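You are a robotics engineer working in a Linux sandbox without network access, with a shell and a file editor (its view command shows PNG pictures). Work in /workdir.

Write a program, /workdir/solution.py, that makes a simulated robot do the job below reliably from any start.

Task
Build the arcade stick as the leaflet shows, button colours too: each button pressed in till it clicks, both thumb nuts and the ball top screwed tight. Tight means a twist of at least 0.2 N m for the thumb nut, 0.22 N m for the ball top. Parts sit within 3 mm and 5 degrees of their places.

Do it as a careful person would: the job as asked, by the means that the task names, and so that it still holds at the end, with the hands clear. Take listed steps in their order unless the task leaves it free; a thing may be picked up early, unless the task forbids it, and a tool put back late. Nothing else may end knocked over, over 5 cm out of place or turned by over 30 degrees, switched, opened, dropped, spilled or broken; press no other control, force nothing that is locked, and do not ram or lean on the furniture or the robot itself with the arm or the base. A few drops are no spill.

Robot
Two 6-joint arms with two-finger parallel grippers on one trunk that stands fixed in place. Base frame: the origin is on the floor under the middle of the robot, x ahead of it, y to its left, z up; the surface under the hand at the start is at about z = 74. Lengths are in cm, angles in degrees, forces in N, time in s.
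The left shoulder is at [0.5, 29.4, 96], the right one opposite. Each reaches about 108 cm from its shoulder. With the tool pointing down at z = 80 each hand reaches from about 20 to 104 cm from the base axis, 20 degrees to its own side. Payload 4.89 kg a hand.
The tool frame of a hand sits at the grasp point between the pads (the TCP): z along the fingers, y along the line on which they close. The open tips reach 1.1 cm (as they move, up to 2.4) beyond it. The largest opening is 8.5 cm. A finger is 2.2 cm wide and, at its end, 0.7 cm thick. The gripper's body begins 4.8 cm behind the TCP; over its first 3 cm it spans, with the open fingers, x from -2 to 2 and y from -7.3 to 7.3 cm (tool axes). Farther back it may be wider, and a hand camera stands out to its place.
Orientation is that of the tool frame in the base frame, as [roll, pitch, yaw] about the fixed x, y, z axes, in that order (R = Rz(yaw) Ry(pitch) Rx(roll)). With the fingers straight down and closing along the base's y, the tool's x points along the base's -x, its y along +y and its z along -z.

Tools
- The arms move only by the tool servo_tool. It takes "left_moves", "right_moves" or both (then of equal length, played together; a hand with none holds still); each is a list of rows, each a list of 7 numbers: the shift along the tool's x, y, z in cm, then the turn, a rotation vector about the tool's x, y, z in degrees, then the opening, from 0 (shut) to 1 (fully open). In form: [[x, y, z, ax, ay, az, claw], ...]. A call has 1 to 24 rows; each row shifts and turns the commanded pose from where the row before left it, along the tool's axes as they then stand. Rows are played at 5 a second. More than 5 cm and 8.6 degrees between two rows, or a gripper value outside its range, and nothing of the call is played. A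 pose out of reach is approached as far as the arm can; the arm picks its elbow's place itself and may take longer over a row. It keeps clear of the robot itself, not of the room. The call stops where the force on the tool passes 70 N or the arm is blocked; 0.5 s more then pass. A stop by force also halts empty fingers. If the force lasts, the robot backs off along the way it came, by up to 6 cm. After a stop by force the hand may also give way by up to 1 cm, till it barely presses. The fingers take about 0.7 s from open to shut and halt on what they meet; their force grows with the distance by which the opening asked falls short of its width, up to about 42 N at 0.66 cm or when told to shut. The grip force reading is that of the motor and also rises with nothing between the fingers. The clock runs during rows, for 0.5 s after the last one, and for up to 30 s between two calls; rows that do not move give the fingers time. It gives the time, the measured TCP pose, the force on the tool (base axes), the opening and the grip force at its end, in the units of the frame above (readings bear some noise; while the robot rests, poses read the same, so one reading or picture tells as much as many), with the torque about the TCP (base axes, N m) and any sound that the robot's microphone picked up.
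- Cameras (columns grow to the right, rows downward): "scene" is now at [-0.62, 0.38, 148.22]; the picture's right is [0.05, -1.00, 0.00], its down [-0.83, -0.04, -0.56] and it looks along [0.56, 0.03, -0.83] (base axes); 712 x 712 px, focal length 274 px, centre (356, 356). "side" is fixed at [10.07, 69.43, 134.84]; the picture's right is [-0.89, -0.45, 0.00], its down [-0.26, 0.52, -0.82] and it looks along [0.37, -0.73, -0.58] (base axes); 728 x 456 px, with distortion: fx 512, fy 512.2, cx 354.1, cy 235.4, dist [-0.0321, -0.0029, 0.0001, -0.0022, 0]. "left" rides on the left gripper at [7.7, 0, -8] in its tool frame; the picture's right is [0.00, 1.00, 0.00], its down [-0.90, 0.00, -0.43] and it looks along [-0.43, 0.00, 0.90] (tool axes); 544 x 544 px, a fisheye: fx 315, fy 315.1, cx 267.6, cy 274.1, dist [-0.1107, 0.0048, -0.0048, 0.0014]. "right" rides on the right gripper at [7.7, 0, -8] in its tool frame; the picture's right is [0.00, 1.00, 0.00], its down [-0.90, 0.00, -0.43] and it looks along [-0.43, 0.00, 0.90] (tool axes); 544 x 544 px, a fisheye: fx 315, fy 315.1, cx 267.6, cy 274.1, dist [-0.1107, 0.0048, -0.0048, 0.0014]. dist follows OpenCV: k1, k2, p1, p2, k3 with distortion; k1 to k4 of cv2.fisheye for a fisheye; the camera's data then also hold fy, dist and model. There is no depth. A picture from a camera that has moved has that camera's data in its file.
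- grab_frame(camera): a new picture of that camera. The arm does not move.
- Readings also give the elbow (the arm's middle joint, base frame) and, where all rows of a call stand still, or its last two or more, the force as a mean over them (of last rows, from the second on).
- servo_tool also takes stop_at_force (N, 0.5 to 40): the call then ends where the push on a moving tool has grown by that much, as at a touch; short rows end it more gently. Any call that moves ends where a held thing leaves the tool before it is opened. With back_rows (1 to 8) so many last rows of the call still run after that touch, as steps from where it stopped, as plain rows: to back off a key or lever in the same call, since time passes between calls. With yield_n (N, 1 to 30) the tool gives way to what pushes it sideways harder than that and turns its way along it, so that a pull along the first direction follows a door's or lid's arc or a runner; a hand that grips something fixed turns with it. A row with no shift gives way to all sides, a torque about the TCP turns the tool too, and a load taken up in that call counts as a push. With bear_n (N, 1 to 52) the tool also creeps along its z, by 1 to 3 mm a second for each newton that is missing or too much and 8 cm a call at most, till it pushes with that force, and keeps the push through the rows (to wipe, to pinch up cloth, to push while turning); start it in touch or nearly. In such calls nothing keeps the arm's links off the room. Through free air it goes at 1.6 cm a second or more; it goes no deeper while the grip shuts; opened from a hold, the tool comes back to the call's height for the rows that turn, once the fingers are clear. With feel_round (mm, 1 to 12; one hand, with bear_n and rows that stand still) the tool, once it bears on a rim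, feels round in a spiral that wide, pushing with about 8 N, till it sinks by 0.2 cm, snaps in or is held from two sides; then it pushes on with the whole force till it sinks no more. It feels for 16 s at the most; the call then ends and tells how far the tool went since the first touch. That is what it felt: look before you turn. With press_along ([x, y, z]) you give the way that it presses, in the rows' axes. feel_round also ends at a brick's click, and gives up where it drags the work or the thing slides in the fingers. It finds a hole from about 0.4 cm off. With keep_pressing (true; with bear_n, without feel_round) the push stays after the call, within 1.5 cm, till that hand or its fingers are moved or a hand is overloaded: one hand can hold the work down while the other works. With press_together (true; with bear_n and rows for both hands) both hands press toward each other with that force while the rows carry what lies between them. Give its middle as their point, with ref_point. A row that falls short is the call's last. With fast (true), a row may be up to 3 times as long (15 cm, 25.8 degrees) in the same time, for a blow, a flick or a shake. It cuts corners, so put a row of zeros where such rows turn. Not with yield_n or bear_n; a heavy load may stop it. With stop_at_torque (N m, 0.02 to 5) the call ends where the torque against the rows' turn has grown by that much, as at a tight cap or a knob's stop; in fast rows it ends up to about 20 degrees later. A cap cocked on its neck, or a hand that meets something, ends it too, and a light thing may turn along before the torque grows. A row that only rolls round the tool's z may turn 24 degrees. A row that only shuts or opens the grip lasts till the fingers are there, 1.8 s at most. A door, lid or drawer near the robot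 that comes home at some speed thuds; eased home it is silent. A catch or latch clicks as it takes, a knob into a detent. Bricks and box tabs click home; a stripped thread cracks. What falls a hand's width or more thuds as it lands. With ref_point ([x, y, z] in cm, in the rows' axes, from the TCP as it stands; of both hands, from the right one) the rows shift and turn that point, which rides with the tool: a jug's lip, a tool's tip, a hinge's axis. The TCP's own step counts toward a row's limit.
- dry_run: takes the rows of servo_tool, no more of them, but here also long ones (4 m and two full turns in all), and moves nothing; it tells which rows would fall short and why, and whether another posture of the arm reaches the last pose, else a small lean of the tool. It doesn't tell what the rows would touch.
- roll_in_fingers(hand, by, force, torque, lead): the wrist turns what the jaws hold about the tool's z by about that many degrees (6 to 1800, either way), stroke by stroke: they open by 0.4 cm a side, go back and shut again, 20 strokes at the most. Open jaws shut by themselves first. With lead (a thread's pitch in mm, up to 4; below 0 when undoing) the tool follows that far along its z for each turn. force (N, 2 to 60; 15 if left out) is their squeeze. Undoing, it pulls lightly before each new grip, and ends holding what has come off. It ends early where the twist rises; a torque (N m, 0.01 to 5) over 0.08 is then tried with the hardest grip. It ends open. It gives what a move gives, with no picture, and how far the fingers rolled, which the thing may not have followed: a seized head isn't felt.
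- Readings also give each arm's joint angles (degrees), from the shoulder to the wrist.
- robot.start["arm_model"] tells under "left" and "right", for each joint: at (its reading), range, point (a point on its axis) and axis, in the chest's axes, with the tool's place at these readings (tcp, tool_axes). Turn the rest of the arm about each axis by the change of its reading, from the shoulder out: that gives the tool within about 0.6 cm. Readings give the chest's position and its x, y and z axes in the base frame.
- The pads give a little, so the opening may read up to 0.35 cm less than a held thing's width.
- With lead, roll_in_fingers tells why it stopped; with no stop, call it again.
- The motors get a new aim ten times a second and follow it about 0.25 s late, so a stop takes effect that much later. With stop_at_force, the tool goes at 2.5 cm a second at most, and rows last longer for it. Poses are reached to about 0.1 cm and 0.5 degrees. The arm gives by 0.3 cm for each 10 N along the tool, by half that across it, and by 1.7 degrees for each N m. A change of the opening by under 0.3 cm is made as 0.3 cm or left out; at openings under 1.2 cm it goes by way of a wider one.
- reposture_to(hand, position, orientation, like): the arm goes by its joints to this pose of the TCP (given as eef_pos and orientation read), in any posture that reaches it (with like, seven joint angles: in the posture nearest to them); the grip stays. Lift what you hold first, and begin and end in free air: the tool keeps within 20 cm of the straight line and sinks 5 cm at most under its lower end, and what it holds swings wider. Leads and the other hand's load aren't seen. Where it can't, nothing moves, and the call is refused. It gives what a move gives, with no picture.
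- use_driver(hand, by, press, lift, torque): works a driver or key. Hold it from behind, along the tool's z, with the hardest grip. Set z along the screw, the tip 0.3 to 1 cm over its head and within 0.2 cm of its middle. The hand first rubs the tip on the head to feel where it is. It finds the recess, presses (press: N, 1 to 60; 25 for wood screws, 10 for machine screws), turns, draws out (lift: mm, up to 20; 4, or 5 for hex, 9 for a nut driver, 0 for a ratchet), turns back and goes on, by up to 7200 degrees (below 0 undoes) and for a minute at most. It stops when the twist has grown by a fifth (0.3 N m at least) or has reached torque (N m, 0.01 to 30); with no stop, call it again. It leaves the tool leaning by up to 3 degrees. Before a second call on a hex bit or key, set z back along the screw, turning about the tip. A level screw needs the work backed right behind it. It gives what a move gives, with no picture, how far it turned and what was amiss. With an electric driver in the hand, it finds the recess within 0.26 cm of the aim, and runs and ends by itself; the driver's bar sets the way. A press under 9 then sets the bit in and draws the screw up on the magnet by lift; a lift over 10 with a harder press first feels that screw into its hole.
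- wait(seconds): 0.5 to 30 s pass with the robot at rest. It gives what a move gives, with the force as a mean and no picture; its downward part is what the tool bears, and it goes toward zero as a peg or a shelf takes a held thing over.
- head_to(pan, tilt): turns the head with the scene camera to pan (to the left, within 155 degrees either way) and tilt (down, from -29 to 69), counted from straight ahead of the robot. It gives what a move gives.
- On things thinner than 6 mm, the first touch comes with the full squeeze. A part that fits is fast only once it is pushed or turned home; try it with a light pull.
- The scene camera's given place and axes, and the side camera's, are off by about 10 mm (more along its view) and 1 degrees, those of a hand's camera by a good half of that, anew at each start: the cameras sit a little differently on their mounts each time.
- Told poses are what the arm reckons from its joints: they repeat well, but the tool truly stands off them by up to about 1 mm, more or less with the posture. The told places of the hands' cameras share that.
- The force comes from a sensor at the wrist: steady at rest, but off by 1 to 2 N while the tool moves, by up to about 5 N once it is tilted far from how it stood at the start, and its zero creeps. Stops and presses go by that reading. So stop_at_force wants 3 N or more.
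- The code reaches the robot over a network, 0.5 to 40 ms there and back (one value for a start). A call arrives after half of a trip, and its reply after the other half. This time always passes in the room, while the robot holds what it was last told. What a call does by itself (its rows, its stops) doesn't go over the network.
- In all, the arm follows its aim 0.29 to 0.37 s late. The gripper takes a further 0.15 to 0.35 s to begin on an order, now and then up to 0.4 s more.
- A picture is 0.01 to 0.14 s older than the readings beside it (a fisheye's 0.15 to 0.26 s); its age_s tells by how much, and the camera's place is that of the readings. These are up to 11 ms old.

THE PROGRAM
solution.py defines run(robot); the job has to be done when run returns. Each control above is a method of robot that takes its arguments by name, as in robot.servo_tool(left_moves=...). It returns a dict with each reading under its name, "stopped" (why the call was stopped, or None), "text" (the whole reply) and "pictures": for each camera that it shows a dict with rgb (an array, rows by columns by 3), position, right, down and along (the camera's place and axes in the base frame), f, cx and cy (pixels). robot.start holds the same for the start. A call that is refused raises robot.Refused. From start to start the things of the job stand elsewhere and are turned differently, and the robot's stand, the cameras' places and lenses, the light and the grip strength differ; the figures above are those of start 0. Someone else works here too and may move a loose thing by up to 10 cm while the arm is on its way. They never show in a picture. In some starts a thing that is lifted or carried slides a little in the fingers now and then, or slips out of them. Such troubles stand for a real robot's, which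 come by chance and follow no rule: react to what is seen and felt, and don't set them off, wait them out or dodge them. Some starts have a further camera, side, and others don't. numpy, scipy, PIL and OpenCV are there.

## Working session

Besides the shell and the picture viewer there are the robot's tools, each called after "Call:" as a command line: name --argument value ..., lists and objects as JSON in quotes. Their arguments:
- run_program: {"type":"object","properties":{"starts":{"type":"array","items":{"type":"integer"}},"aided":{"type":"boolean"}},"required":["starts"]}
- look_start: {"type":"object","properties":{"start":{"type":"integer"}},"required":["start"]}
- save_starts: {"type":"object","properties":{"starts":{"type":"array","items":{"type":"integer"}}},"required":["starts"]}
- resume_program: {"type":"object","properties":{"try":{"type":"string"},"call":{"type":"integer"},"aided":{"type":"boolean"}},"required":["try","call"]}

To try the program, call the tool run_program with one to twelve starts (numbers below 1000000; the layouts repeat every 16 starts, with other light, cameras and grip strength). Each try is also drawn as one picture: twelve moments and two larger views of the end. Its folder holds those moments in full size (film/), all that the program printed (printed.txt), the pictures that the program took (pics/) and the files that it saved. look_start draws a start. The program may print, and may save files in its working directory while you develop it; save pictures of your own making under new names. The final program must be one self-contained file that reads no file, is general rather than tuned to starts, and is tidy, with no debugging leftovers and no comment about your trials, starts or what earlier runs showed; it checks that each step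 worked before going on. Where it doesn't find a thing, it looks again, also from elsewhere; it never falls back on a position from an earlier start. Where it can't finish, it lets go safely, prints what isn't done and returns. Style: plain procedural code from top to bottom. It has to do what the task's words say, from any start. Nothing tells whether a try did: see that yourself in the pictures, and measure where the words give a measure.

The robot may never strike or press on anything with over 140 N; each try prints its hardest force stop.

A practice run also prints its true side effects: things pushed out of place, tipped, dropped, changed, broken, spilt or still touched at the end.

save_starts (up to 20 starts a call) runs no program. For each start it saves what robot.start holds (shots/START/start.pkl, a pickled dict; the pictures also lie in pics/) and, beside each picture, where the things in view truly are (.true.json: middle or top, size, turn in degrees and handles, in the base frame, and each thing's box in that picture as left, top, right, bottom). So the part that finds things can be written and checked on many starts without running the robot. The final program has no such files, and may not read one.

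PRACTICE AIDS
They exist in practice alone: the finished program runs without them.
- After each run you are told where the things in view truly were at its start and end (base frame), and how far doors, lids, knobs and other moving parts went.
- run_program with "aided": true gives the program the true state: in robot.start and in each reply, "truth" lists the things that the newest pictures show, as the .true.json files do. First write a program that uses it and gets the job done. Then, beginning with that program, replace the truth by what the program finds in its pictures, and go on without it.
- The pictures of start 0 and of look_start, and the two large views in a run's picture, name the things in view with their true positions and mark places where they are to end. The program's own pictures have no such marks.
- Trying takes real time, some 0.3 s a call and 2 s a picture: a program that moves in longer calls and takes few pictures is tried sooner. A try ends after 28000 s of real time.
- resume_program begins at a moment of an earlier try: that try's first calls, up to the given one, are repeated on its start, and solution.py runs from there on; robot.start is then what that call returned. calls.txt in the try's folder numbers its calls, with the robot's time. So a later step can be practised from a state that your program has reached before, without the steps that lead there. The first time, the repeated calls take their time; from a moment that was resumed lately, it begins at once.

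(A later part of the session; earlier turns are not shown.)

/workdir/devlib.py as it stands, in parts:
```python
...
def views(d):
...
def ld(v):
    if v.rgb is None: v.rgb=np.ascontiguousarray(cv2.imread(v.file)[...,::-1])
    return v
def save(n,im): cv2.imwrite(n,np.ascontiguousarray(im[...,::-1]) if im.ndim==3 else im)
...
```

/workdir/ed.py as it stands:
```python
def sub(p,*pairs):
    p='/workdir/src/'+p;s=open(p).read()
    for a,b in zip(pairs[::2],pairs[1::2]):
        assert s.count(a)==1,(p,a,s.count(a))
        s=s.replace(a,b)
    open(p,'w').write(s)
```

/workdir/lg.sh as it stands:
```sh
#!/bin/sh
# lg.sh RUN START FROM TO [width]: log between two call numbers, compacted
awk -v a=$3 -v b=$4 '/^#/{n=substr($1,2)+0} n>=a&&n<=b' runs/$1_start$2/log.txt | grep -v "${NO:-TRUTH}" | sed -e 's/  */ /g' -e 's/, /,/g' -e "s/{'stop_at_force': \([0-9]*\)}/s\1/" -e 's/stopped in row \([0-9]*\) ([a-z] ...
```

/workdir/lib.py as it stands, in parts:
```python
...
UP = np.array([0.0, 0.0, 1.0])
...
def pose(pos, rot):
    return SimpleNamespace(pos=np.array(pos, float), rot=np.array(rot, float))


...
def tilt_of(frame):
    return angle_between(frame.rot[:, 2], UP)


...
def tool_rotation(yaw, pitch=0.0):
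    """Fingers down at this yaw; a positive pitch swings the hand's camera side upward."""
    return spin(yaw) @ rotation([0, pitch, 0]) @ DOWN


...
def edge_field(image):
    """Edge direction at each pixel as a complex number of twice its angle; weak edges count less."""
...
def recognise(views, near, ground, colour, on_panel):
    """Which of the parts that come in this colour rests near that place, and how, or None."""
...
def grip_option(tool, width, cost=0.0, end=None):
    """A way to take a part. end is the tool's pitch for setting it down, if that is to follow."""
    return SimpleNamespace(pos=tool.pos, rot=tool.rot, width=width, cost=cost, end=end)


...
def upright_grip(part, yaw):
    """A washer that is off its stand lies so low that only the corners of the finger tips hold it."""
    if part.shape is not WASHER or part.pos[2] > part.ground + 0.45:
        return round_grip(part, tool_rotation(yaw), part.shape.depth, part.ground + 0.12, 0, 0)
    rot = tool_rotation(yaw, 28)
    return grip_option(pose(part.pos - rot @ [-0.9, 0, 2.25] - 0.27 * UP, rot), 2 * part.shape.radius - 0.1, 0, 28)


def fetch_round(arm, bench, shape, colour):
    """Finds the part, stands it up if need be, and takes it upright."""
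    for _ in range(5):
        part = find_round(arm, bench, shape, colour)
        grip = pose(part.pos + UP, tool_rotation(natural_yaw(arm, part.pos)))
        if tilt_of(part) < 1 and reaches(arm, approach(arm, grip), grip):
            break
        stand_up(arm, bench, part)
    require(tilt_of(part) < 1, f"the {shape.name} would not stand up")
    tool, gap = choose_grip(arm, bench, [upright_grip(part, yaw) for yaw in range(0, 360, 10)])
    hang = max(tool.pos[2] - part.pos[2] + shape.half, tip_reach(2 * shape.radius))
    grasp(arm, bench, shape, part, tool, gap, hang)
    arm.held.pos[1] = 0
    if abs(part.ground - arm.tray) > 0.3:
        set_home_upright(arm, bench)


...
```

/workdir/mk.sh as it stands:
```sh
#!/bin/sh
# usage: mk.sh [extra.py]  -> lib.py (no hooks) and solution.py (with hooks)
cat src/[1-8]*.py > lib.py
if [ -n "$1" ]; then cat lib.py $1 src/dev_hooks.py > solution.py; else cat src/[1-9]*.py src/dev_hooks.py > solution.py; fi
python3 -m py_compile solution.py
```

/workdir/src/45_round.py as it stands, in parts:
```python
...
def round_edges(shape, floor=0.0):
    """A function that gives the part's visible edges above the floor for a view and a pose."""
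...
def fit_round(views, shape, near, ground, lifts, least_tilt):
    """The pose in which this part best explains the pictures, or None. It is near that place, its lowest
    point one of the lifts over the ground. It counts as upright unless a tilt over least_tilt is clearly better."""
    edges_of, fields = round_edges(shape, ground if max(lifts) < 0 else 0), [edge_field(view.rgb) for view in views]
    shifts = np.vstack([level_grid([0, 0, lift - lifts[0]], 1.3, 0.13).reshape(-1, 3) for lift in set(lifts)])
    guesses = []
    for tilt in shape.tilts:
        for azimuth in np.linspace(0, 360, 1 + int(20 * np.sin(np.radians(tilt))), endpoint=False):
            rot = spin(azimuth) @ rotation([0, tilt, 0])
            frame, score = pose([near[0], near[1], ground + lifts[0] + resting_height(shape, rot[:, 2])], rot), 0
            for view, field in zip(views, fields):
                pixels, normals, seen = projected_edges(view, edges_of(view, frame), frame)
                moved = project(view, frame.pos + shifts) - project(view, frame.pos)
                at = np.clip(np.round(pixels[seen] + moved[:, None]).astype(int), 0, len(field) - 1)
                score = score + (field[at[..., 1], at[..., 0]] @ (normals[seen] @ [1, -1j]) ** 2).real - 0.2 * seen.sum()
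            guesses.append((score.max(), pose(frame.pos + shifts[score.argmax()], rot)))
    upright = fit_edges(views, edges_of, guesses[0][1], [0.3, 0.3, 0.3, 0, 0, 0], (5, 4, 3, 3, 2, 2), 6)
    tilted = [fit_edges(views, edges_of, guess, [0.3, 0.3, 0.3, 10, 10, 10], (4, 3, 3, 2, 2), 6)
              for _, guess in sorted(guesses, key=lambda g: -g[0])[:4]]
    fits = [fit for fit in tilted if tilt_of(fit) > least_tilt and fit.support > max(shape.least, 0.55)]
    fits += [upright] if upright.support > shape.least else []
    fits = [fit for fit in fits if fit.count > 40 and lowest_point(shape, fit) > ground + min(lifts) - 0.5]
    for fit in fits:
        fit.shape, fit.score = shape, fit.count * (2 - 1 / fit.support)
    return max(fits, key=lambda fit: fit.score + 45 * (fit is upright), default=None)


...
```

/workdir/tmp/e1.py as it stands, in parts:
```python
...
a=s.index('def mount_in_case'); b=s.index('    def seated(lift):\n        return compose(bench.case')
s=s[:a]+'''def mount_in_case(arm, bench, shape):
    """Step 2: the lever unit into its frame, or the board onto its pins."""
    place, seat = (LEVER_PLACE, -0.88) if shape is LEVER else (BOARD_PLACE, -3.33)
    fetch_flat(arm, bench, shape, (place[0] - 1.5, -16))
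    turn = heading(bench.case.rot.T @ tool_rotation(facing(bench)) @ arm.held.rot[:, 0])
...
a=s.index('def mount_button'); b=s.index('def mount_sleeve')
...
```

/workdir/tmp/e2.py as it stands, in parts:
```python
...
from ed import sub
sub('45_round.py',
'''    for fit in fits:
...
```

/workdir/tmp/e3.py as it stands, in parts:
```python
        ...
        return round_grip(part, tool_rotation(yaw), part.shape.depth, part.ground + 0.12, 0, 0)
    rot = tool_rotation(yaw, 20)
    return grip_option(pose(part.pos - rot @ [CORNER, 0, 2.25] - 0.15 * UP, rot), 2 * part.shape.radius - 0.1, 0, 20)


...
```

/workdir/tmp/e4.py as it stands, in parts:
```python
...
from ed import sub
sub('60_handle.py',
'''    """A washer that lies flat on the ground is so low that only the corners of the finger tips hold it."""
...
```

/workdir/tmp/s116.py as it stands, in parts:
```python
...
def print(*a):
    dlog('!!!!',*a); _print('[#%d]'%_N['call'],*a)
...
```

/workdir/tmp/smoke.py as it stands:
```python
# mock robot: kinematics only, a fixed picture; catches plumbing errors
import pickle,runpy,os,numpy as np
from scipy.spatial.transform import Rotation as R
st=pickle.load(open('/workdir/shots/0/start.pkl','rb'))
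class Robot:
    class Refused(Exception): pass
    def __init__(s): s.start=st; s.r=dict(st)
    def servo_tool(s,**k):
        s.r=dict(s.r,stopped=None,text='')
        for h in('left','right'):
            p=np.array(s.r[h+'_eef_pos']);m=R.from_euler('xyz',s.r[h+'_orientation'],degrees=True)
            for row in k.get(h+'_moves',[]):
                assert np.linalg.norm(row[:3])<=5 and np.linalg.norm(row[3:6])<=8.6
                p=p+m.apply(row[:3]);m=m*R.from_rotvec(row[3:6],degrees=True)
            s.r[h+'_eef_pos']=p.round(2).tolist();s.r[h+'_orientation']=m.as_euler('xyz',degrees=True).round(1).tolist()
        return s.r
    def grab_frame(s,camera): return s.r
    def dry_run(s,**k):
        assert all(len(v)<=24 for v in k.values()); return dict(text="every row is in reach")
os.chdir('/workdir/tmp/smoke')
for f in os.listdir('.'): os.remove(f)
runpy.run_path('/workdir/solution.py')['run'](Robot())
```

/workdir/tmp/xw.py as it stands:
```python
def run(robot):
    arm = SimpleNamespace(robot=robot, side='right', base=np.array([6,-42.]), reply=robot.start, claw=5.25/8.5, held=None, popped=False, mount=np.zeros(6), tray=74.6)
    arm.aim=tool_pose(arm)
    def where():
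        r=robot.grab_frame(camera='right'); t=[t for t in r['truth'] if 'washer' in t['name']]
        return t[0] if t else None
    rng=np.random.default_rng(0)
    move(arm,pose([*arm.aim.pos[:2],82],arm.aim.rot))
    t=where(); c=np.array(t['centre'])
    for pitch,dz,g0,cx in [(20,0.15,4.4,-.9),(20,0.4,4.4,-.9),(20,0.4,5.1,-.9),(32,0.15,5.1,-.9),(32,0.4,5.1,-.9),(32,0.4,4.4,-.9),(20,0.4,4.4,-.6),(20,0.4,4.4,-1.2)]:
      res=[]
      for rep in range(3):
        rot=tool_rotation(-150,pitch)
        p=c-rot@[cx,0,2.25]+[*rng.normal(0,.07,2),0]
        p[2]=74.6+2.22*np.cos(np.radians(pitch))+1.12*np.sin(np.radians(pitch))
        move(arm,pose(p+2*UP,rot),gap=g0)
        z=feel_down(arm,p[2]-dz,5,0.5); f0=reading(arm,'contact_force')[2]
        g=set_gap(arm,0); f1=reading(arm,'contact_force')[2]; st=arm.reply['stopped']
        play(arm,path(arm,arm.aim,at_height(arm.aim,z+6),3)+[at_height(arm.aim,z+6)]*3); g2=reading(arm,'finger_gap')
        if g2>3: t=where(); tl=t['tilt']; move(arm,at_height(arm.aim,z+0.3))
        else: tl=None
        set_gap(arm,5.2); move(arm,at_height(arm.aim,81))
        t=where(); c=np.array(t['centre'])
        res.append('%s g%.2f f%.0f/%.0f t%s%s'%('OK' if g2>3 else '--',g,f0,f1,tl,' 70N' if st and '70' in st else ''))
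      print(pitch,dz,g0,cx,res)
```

Call:
resume_program --try "018_start114" --call 107 --aided true

```text
start 114: the program ran to its end; ended at 187 s after 29 calls; force stops 0; side effects: none; picture: runs/024_start114/film.png
truly, at the start (base frame, cm): encoder board middle [43.5, 9.0, 75.2], turned -110.0 degrees; lever unit middle [43.3, 21.3, 78.6], turned 75.0 degrees; top panel middle [51.5, 35.5, 76.6], turned 0.0 degrees; shaft sleeve middle [31.9, -12.0, 74.6], turned -86.0 degrees; dust washer middle [44.2, -21.5, 75.7], turned -90.0 degrees; thumb nut middle [32.9, -6.3, 75.0], turned 36.0 degrees; thumb nut middle [37.0, -1.0, 75.3], turned -90.0 degrees; ball top middle [34.4, -20.1, 76.3], turned -110.0 degrees; blue arcade button middle [45.4, -15.0, 76.0], turned 88.0 degrees; blue arcade button middle [41.9, -31.2, 75.7], turned 172.0 degrees; red arcade button middle [60.9, -11.7, 76.0], turned 163.0 degrees; red arcade button middle [34.7, 6.2, 76.0], turned -167.0 degrees; yellow arcade button middle [68.8, -28.0, 75.6], turned -125.0 degrees; yellow arcade button middle [48.6, -6.8, 76.0], turned -95.0 degrees; green arcade button middle [56.6, -18.8, 76.0], turned -15.0 degrees; green arcade button middle [54.0, -12.8, 76.0], turned -117.0 degrees
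truly, at the end (base frame, cm): encoder board middle [56.0, 6.1, 76.4], turned -90.0 degrees; lever unit middle [55.5, 17.6, 79.3], turned 90.0 degrees; top panel middle [56.0, 10.0, 79.5], turned -90.0 degrees; shaft sleeve middle [31.9, -12.0, 74.6], turned -86.0 degrees; dust washer middle [44.2, -21.5, 75.7], turned -90.0 degrees; thumb nut middle [32.9, -6.3, 75.0], turned 35.0 degrees; thumb nut middle [37.0, -1.0, 75.3], turned -90.0 degrees; ball top middle [34.4, -20.1, 76.3], turned -110.0 degrees; blue arcade button middle [45.4, -15.0, 76.0], turned 88.0 degrees; blue arcade button middle [41.9, -31.2, 75.7], turned 172.0 degrees; red arcade button middle [60.9, -11.7, 76.0], turned 163.0 degrees; red arcade button middle [34.7, 6.2, 76.0], turned -167.0 degrees; yellow arcade button middle [68.8, -28.0, 75.6], turned -125.0 degrees; yellow arcade button middle [48.6, -6.8, 76.0], turned -95.0 degrees; green arcade button middle [56.6, -18.8, 76.0], turned -15.0 degrees; green arcade button middle [54.0, -12.8, 76.0], turned -117.0 degrees
[#7] top panel: a finger met something beside the top panel
[#29] The arcade stick is built.
[#29] cpu 5 s, real 232 s
```

```bash
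cd /workdir; NO=XX ./lg.sh 023 116 0 92 | grep -E "recognise|choose_grip|feel_down|set_gap<grasp|TRUTH|fit_held|carry|!!!|press" | cut -c1-200 | tail -n +2; NO=XX ./lg.sh 024 114 7 92 | cut -c1-200 | grep -v "move<"
```

```text
 = recognise <find_round want black near [ 45.9 -21. ]: None 2.1s
 = recognise <find_round want black near [ 44. -24.1]: black washer [44.33,-23.75,75.31] rv[-12.8,14.7,101.5] sup 0.91 n134 tilt 17 1.8s
 = choose_grip <stand_up [44.31,-23.22,77.31] rv[118.4,-118.4,18.4] gap 5.2 room 0.70 cost 0.3
#18 1310 R feel_down<grasp<stand_up s5 [44.26,-23.29,77.28] [-179.0,-17.0,-90.2] Tz 0.03 g 5.25 0.0 
#19 1312 R set_gap<grasp<stand_up [44.26,-23.29,77.28] [-179.0,-16.9,-90.2] Tz 0.02 g 3.65 33.5 
 TRUTH dust washer [44.3,-23.7,75.2] y-92 t16
#21 1317 R move<travel<carry [38.36,-5.01,78.38] y-90 Tz 0.03 g 3.65 33.8 
 TRUTH dust washer [38.3,-4.8,76.2] y-93 t2
#22 1320 R feel_down<put_down<stand_up s3 [38.35,-4.99,76.9] y-90 g 3.65 33.3 TOUCH10
 TRUTH dust washer [38.3,-4.8,74.8] y-93 t2
 TRUTH dust washer [38.3,-4.8,74.7] y-92 t0
 = recognise <find_round want black near [38.1 -5.1]: black washer [38.39,-4.87,74.69] rv[-0.0,-0.0,-0.0] sup 0.86 n127 tilt 0 2.1s
 = choose_grip <fetch_round [38.62,-4.74,76.88] rv[39.5,-147.5,9.9] gap 5.1 room 2.10 cost 0.0
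#33 1336 R feel_down<grasp<fetch_round s5 [38.63,-4.73,76.96] [179.9,-27.9,-150.2] F [1.0,-1.8,3.5] Tz -0.06 g 5.12 0.3 
#34 1338 R set_gap<grasp<fetch_round [38.69,-4.69,77.24] [179.8,-27.7,-150.2] Tz -0.08 g 0.0 23.9 stopped in row 1 (right hand): the held thing left the tool; the commanded pose is now the measured on
 TRUTH dust washer [38.3,-4.8,74.7] y-90 t0
!!!! dust washer: the fingers did not shut on the washer
 TRUTH dust washer [38.5,-4.7,74.7] y-85 t0
 TRUTH dust washer [38.5,-4.7,84.1] y-85 t0
 TRUTH dust washer [43.1,-6.1,74.7] y66 t180
 = recognise <find_round want black near [38.4 -4.9]: None 1.4s
 = recognise <find_round want black near [42.8 -6.5]: black washer [43.21,-6.22,74.76] rv[-0.0,-0.0,-0.0] sup 0.84 n124 tilt 0 2.2s
 = choose_grip <fetch_round [43.48,-6.22,76.88] rv[-0.0,-152.0,-0.0] gap 5.1 room 0.64 cost 0.0
#55 1369 R feel_down<grasp<fetch_round s5 [43.45,-6.26,76.96] [179.7,-27.6,-179.9] F [0.1,-0.7,4.3] Tz -0.03 g 5.12 0.7 
#56 1370 R set_gap<grasp<fetch_round [43.56,-6.23,77.2] [180.0,-27.7,179.9] F [1.4,-0.5,10.2] Tz 0.02 g 3.58 33.4 
#57 1372 R move<travel<carry [43.45,-6.25,82.04] [179.9,-27.6,179.9] g 0.0 27.1 stopped in row 3 (right hand): the held thing left the tool; the commanded pose is now the measured one
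 TRUTH dust washer [43.2,-7.6,74.7] y71 t180
!!!! dust washer: the washer slipped out of the fingers
 = recognise <find_round want black near [42.9 -7.7]: black washer [43.29,-7.67,74.74] rv[-0.0,-0.0,-0.0] sup 0.91 n135 tilt 0 1.4s
 = choose_grip <fetch_round [43.55,-7.63,76.88] rv[13.3,-151.5,3.3] gap 5.1 room 0.54 cost 0.0
#73 1393 R feel_down<grasp<fetch_round s5 [43.56,-7.6,76.97] [180.0,-28.1,-170.1] F [0.4,-1.7,5.6] g 5.09 0.2 
#74 1395 R set_gap<grasp<fetch_round [43.64,-7.55,77.25] [179.7,-27.6,-169.8] F [0.2,1.3,12.7] Tz 0.02 g 0.0 24.1 
 TRUTH dust washer [43.2,-7.6,74.7] y70 t180
!!!! dust washer: the fingers did not shut on the washer
 TRUTH dust washer [43.4,-7.6,74.7] y73 t180
 = recognise <find_round want black near [43. -7.7]: black washer [43.47,-7.66,74.7] rv[-0.0,-0.0,-0.0] sup 0.86 n127 tilt 0 2.1s
 = choose_grip <fetch_round [43.24,-7.53,76.88] rv[162.3,-43.5,40.5] gap 5.1 room 1.19 cost 0.0
#90 1422 R feel_down<grasp<fetch_round s5 [43.3,-7.49,76.97] [-179.8,-28.1,-30.2] Tz 0.06 g 5.12 0.6 TOUCH18
#91 1424 R set_gap<grasp<fetch_round [43.26,-7.46,77.18] [179.9,-28.1,-30.1] F [-1.2,-1.3,3.3] Tz 0.03 g 3.65 33.6 
 TRUTH dust washer [43.5,-7.5,74.7] y72 t180
#92 1429 R move<travel<carry [52.87,7.57,87.25] [173.3,-14.4,-143.9] g 3.58 33.7 
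 TRUTH dust washer [52.9,8.1,84.8] y-44 t165
#7 156 L feel_down<grasp<mount_panel s5 [57.29,13.12,84.29] [177.6,-5.0,-153.4] F [0.0,0.5,2.8] g 7.0 0.7 TOUCH7
!!!! top panel: a finger met something beside the top panel
#8 157 L set_gap<release<recover [57.29,13.12,84.29] [177.6,-5.1,-153.4] g 7.67 0.1 
 TRUTH lever unit [55.5,17.6,79.4] y90 t0
 TRUTH lever unit [55.5,17.6,79.3] y90 t0
#9 STEP mount_panel []
#12 pic 3 look_closely<find_fallen<mount_panel
#14 pic 4 look_closely<find_fallen<mount_panel
 = find_fallen <mount_panel top panel [55.93,14.92,80.49] rv[-3.6,4.7,-73.7] sup 0.99 n724 2.1s
#16 170 L feel_down<grasp<mount_panel s5 [53.54,12.15,81.97] [177.5,-4.9,-153.3] g 7.0 0.0 
#17 172 L set_gap<grasp<mount_panel [53.55,12.14,81.99] [177.5,-4.9,-153.4] F [0.7,0.0,2.7] g 4.88 22.8 
 TRUTH top panel [55.7,15.1,80.3] y-71 t5
 TRUTH top panel [55.7,15.1,83.3] y-71 t5; thumb nut [32.9,-6.3,75.0] y35 t37
#19 pic 5 mount_panel
 = find_flat <see_held_flat top panel [55.61,15.09,83.54] rv[-3.1,4.8,-70.2] sup 0.91 n135
 TRUTH top panel [56.0,9.9,84.4] y-90 t0
#21 pic 6 mount_panel
 = find_flat <see_held_flat top panel [55.93,9.94,84.65] rv[-0.2,-0.0,-89.5] sup 0.93 n137
 TRUTH top panel [56.0,10.0,81.9] y-90 t0
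#23 pic 7 mount_panel
 = find_flat <see_held_flat top panel [55.9,9.99,82.12] rv[-0.2,-0.0,-89.5] sup 0.92 n140
 TRUTH top panel [56.0,10.1,81.4] y-90 t0
#25 182 L feel_down<insert<mount_panel s3 [52.81,8.04,80.94] y-173 g 4.88 23.3 TOUCH11
 TRUTH top panel [56.0,10.0,79.5] y-90 t0
 = insert <mount_panel 79.68 goal 79.41 enough 79.96
#26 184 L press<mount_panel {'bear_n': 8,'press_along': [-0.0016247518956646156,0.002851075448520645,0.999994615760537]} [52.83,8.0,80.92] y-173 F [-1.6,1.3,5.9] Tz -0.17 g 4.88 23.1 
#27 pic 8 mount_panel
 = find_flat <see_held_flat top panel [55.94,9.98,79.73] rv[0.2,-0.1,-89.8] sup 0.96 n143
#28 186 L set_gap<release<mount_panel [52.82,8.0,80.93] y-173 g 6.8 0.1 
!!!! The arcade stick is built.
!!!! cpu 5 s,real 232 s
```

```bash
cd /workdir; python3 - <<'EOF'
s=open('tmp/xw.py').read()
import re
s=re.sub(r'for pitch,dz,g0,cx in \[.*\]:','for pitch,dz,g0,cx in [(28,0.35,5.1,-.9),(28,0.35,4.4,-1.1),(20,0.35,5.1,-.9),(20,0.35,4.4,-1.0),(20,0.35,5.1,-1.1),(12,0.35,4.4,-1.0),(40,0.35,4.4,-1.1)]:',s)
s=s.replace('range(3)','range(5)').replace('rng.normal(0,.07,2)','rng.normal(0,.1,2)').replace("res.append('%s g%.2f f%.0f/%.0f t%s%s'%('OK' if g2>3 else '--',g,f0,f1,tl,","res.append('%s f%.0f/%.0f t%s%s'%('OK' if g2>3 else 'sl' if g>3 else '--',f0,f1,tl,")
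open('tmp/xw.py','w').write(s)
EOF
./mk.sh tmp/xw.py; sed -n '680,684p' runs/023_start116/calls.txt
```

```text
680 1329.2 s dry_run
681 1329.7 s dry_run
682 1332.1 s servo_tool
683 1336.4 s servo_tool
684 1338.5 s servo_tool
```

Call:
resume_program --try "023_start116" --call 682 --aided true

```text
start 116: the program ran to its end; ended at 1713 s after 311 calls; force stops 0; side effects: none; picture: runs/025_start116/film.png
truly, at the start (base frame, cm): encoder board middle [40.0, 3.5, 75.2], turned -90.0 degrees; lever unit middle [43.5, 11.8, 78.6], turned -9.0 degrees; top panel middle [51.5, 30.5, 76.6], turned 0.0 degrees; shaft sleeve middle [35.7, -0.8, 76.2], turned -177.0 degrees; dust washer middle [44.2, -26.5, 75.7], turned -90.0 degrees; thumb nut middle [45.1, -0.3, 75.3], turned -160.0 degrees; thumb nut middle [32.9, -5.5, 75.0], turned -67.0 degrees; ball top middle [34.0, -21.3, 76.3], turned -63.0 degrees; blue arcade button middle [56.6, -20.0, 76.0], turned -90.0 degrees; blue arcade button middle [50.4, -26.5, 76.0], turned -90.0 degrees; red arcade button middle [64.8, -12.0, 76.0], turned 148.0 degrees; red arcade button middle [50.4, -20.0, 76.0], turned -90.0 degrees; yellow arcade button middle [63.7, -32.2, 76.0], turned -14.0 degrees; yellow arcade button middle [50.4, -13.5, 76.0], turned -90.0 degrees; green arcade button middle [56.6, -26.5, 76.0], turned -90.0 degrees; green arcade button middle [34.7, -15.4, 76.0], turned 162.0 degrees
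truly, at the end (base frame, cm): lever unit middle [55.5, 12.5, 79.3], turned 90.0 degrees; top panel middle [56.0, 5.0, 79.5], turned -91.0 degrees; shaft sleeve middle [55.5, 12.5, 80.8], turned 142.0 degrees; dust washer middle [38.7, -1.7, 74.7], turned -78.0 degrees; thumb nut middle [49.7, 15.8, 80.4], turned 170.0 degrees; thumb nut middle [62.3, -5.8, 80.4], turned -29.0 degrees; ball top middle [34.0, -21.3, 76.3], turned -63.0 degrees; blue arcade button middle [52.1, 6.8, 79.1], turned -102.0 degrees; blue arcade button middle [56.0, 6.8, 79.1], turned -90.0 degrees; red arcade button middle [57.4, 3.0, 79.1], turned 168.0 degrees; red arcade button middle [53.5, 3.0, 79.1], turned -99.0 degrees; yellow arcade button middle [57.3, -0.8, 79.1], turned -63.0 degrees; yellow arcade button middle [53.4, -0.8, 79.1], turned -136.0 degrees; green arcade button middle [56.5, -4.6, 79.1], turned -92.0 degrees; green arcade button middle [52.6, -4.6, 79.1], turned 140.0 degrees; white option button middle [61.7, 0.9, 79.3], turned -136.0 degrees
[#41] 28 0.35 5.1 -0.9 ['-- f1/0 tNone', '-- f0/9 tNone', '-- f7/8 tNone', 'sl f2/6 tNone', 'OK f1/5 t0']
[#86] 28 0.35 4.4 -1.1 ['OK f-0/2 t0', 'OK f0/2 t1', 'OK f0/2 t0', 'OK f0/3 t0', 'OK f0/3 t0']
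[#131] 20 0.35 5.1 -0.9 ['OK f3/6 t1', 'OK f0/5 t2', 'OK f0/6 t1', 'OK f2/5 t0', 'OK f1/9 t1']
[#176] 20 0.35 4.4 -1.0 ['OK f0/3 t3', 'OK f1/3 t0', 'OK f0/2 t0', 'OK f0/3 t0', 'OK f1/3 t0']
[#221] 20 0.35 5.1 -1.1 ['OK f2/6 t0', 'OK f1/7 t0', 'OK f2/8 t0', 'OK f0/7 t0', 'OK f0/8 t0']
[#266] 12 0.35 4.4 -1.0 ['OK f2/4 t0', 'OK f1/3 t1', 'OK f1/3 t2', 'OK f1/3 t0', 'OK f1/4 t0']
[#311] 40 0.35 4.4 -1.1 ['OK f-0/2 t1', 'OK f0/2 t0', 'OK f-0/2 t0', 'OK f-1/2 t1', 'OK f0/2 t1']
[#311] cpu 3 s, real 578 s
```

```bash
cd /workdir; python3 - <<'EOF'
from ed import sub
sub('60_handle.py','''    rot = tool_rotation(yaw, 28)
    return grip_option(pose(part.pos - rot @ [-0.9, 0, 2.25] - 0.27 * UP, rot), 2 * part.shape.radius - 0.1, 0, 28)
''','''    rot = tool_rotation(yaw, 20)
    return grip_option(pose(part.pos - rot @ [-1.05, 0, 2.25] - 0.35 * UP, rot), 2 * part.shape.radius - 0.1, 0, 20)
''')
EOF
./mk.sh; cat > tmp/tr.py <<'EOF'
from devlib import *
import lib,time
from lib import *
def t(run,a,b,near,colour,onp=True,ground=79.7):
    V=views('runs/'+run); vs=[ld(V[a]),ld(V[b])]; t0=time.time()
    p=recognise(vs,np.array([*near,80.]),ground,colour,onp)
    print(run,a,near,colour,'->',p and (p.colour,p.shape.name,p.pos.round(2),round(tilt_of(p)),round(p.support,2),p.count),'%.1fs'%(time.time()-t0))
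t('018_start115',42,43,[39.5,15.5],'yellow')
t('018_start108',47,48,[48.3,18.3],'yellow')
t('018_start112',65,66,[61.4,4.3],'black')
t('018_start117',64,65,[63.2,7.9],'black')
for n in [(58.4,7.5),(57.3,11.3),(59,3.2),(55,3.5),(63,4.5),(55,7.5)]: t('018_start117',64,65,n,'black')
t('018_start110',67,68,[56.7,13.],'white')
t('018_start110',75,76,[56.7,12.9],'white')
t('018_start111',71,72,[57.3,7.9],'red')
t('018_start111',75,76,[57.3,7.9],'red')
t('018_start111',77,78,[57.6,7.8],'red')
t('015_start64',56,57,[56.1,6.8],'blue')
EOF
./py tmp/tr.py;  python3 devlib.py runs/018_start110 2 1.6 120,120,420,420 67 68 && cp tmp/a.png tmp/a1.png; python3 devlib.py runs/018_start111 2 1.6 120,120,420,420 71 72 && cp tmp/a.png tmp/a2.png; python3 -c "
from PIL import Image
ims=[Image.open(f'tmp/a{i}.png') for i in (1,2)]
W=max(i.width for i in ims); H=sum(i.height for i in ims)
o=Image.new('RGB',(W,H)); y=0
for i in ims: o.paste(i,(0,y)); y+=i.height
o.save('tmp/a.png')"
```

```text
018_start115 42 [39.5, 15.5] yellow -> None 5.5s
018_start108 47 [48.3, 18.3] yellow -> None 5.1s
018_start112 65 [61.4, 4.3] black -> ('black', 'small button', array([61.21,  3.96, 80.73]), 0, np.float64(0.36), 62) 1.4s
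018_start117 64 [63.2, 7.9] black -> None 1.3s
018_start117 64 (58.4, 7.5) black -> None 1.3s
018_start117 64 (57.3, 11.3) black -> None 1.4s
018_start117 64 (59, 3.2) black -> None 1.4s
018_start117 64 (55, 3.5) black -> None 1.5s
018_start117 64 (63, 4.5) black -> None 1.4s
018_start117 64 (55, 7.5) black -> None 1.4s
018_start110 67 [56.7, 13.0] white -> ('white', 'small button', array([55.39, 11.65, 79.96]), 0, np.float64(0.31), 43) 4.3s
018_start110 75 [56.7, 12.9] white -> ('white', 'small button', array([56.92, 13.14, 80.39]), 34, np.float64(0.68), 110) 4.6s
018_start111 71 [57.3, 7.9] red -> None 3.3s
018_start111 75 [57.3, 7.9] red -> ('red', 'button', array([57.23,  7.85, 80.02]), 58, np.float64(0.59), 105) 3.8s
018_start111 77 [57.6, 7.8] red -> ('red', 'button', array([57.08,  7.83, 79.72]), 136, np.float64(0.66), 59) 3.5s
015_start64 56 [56.1, 6.8] blue -> ('blue', 'button', array([56.04,  6.81, 80.24]), 37, np.float64(0.78), 139) 2.8s
```

View /workdir/tmp/a.png

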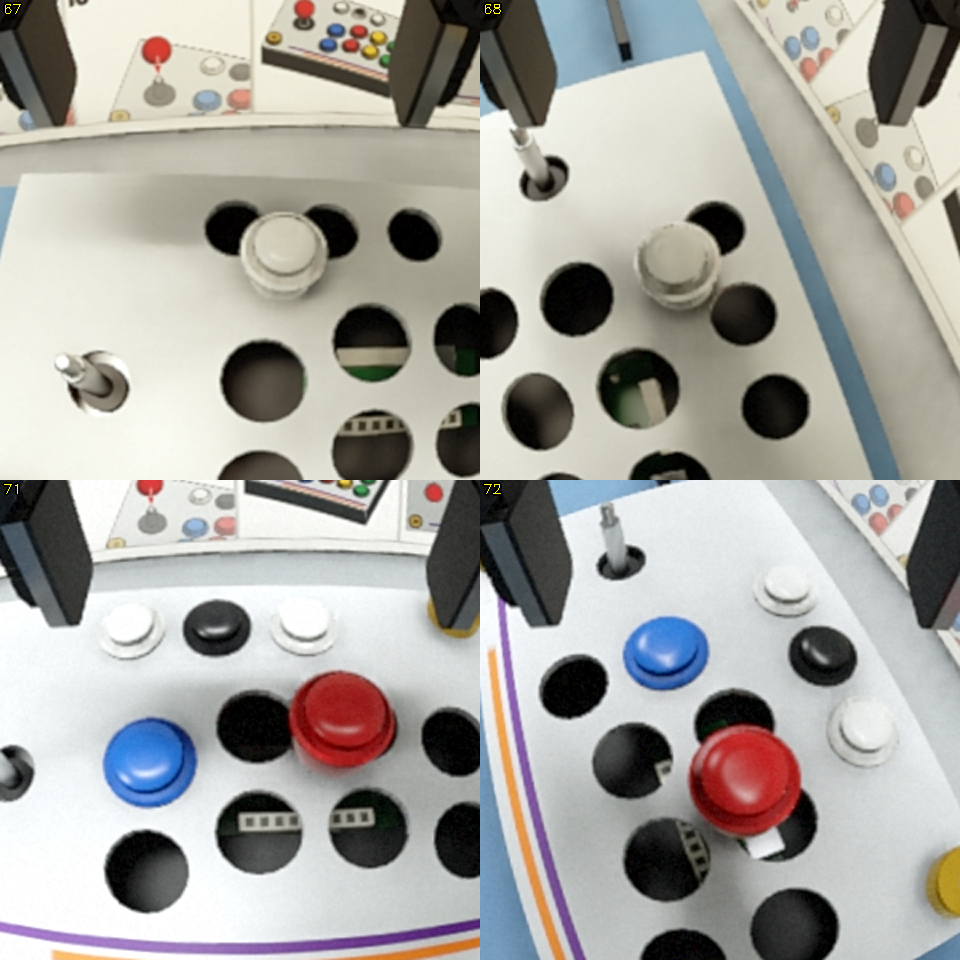

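```bash
cd /workdir; python3 - <<'EOF'
from ed import sub
sub('45_round.py','''    edges_of, fields = round_edges(shape, ground if max(lifts) < 0 else 0), [edge_field(view.rgb) for view in views]
''','''    sunk = max(lifts) < 0
    edges_of, fields = round_edges(shape, ground if sunk else 0), [edge_field(view.rgb) for view in views]
''','''upright.support > shape.least else []''','''upright.support > shape.least + 0.15 * sunk else []''')
EOF
./mk.sh; ./py tmp/smoke.py 2>&1 | tail -3
```

```text
[#138] find the case and the top panel: the views of the panel disagree
[#138] Not done: find the case and the top panel, lever unit, encoder board, top panel, clear the way, find the small parts, thumb nut, thumb nut, white button, black button, white button, blue button, red button, yellow button, green button, blue button, red button, yellow button, green button, check the buttons, shaft sleeve, dust washer, ball top, clear the way
[#138] cpu 8 s, real 7 s
```

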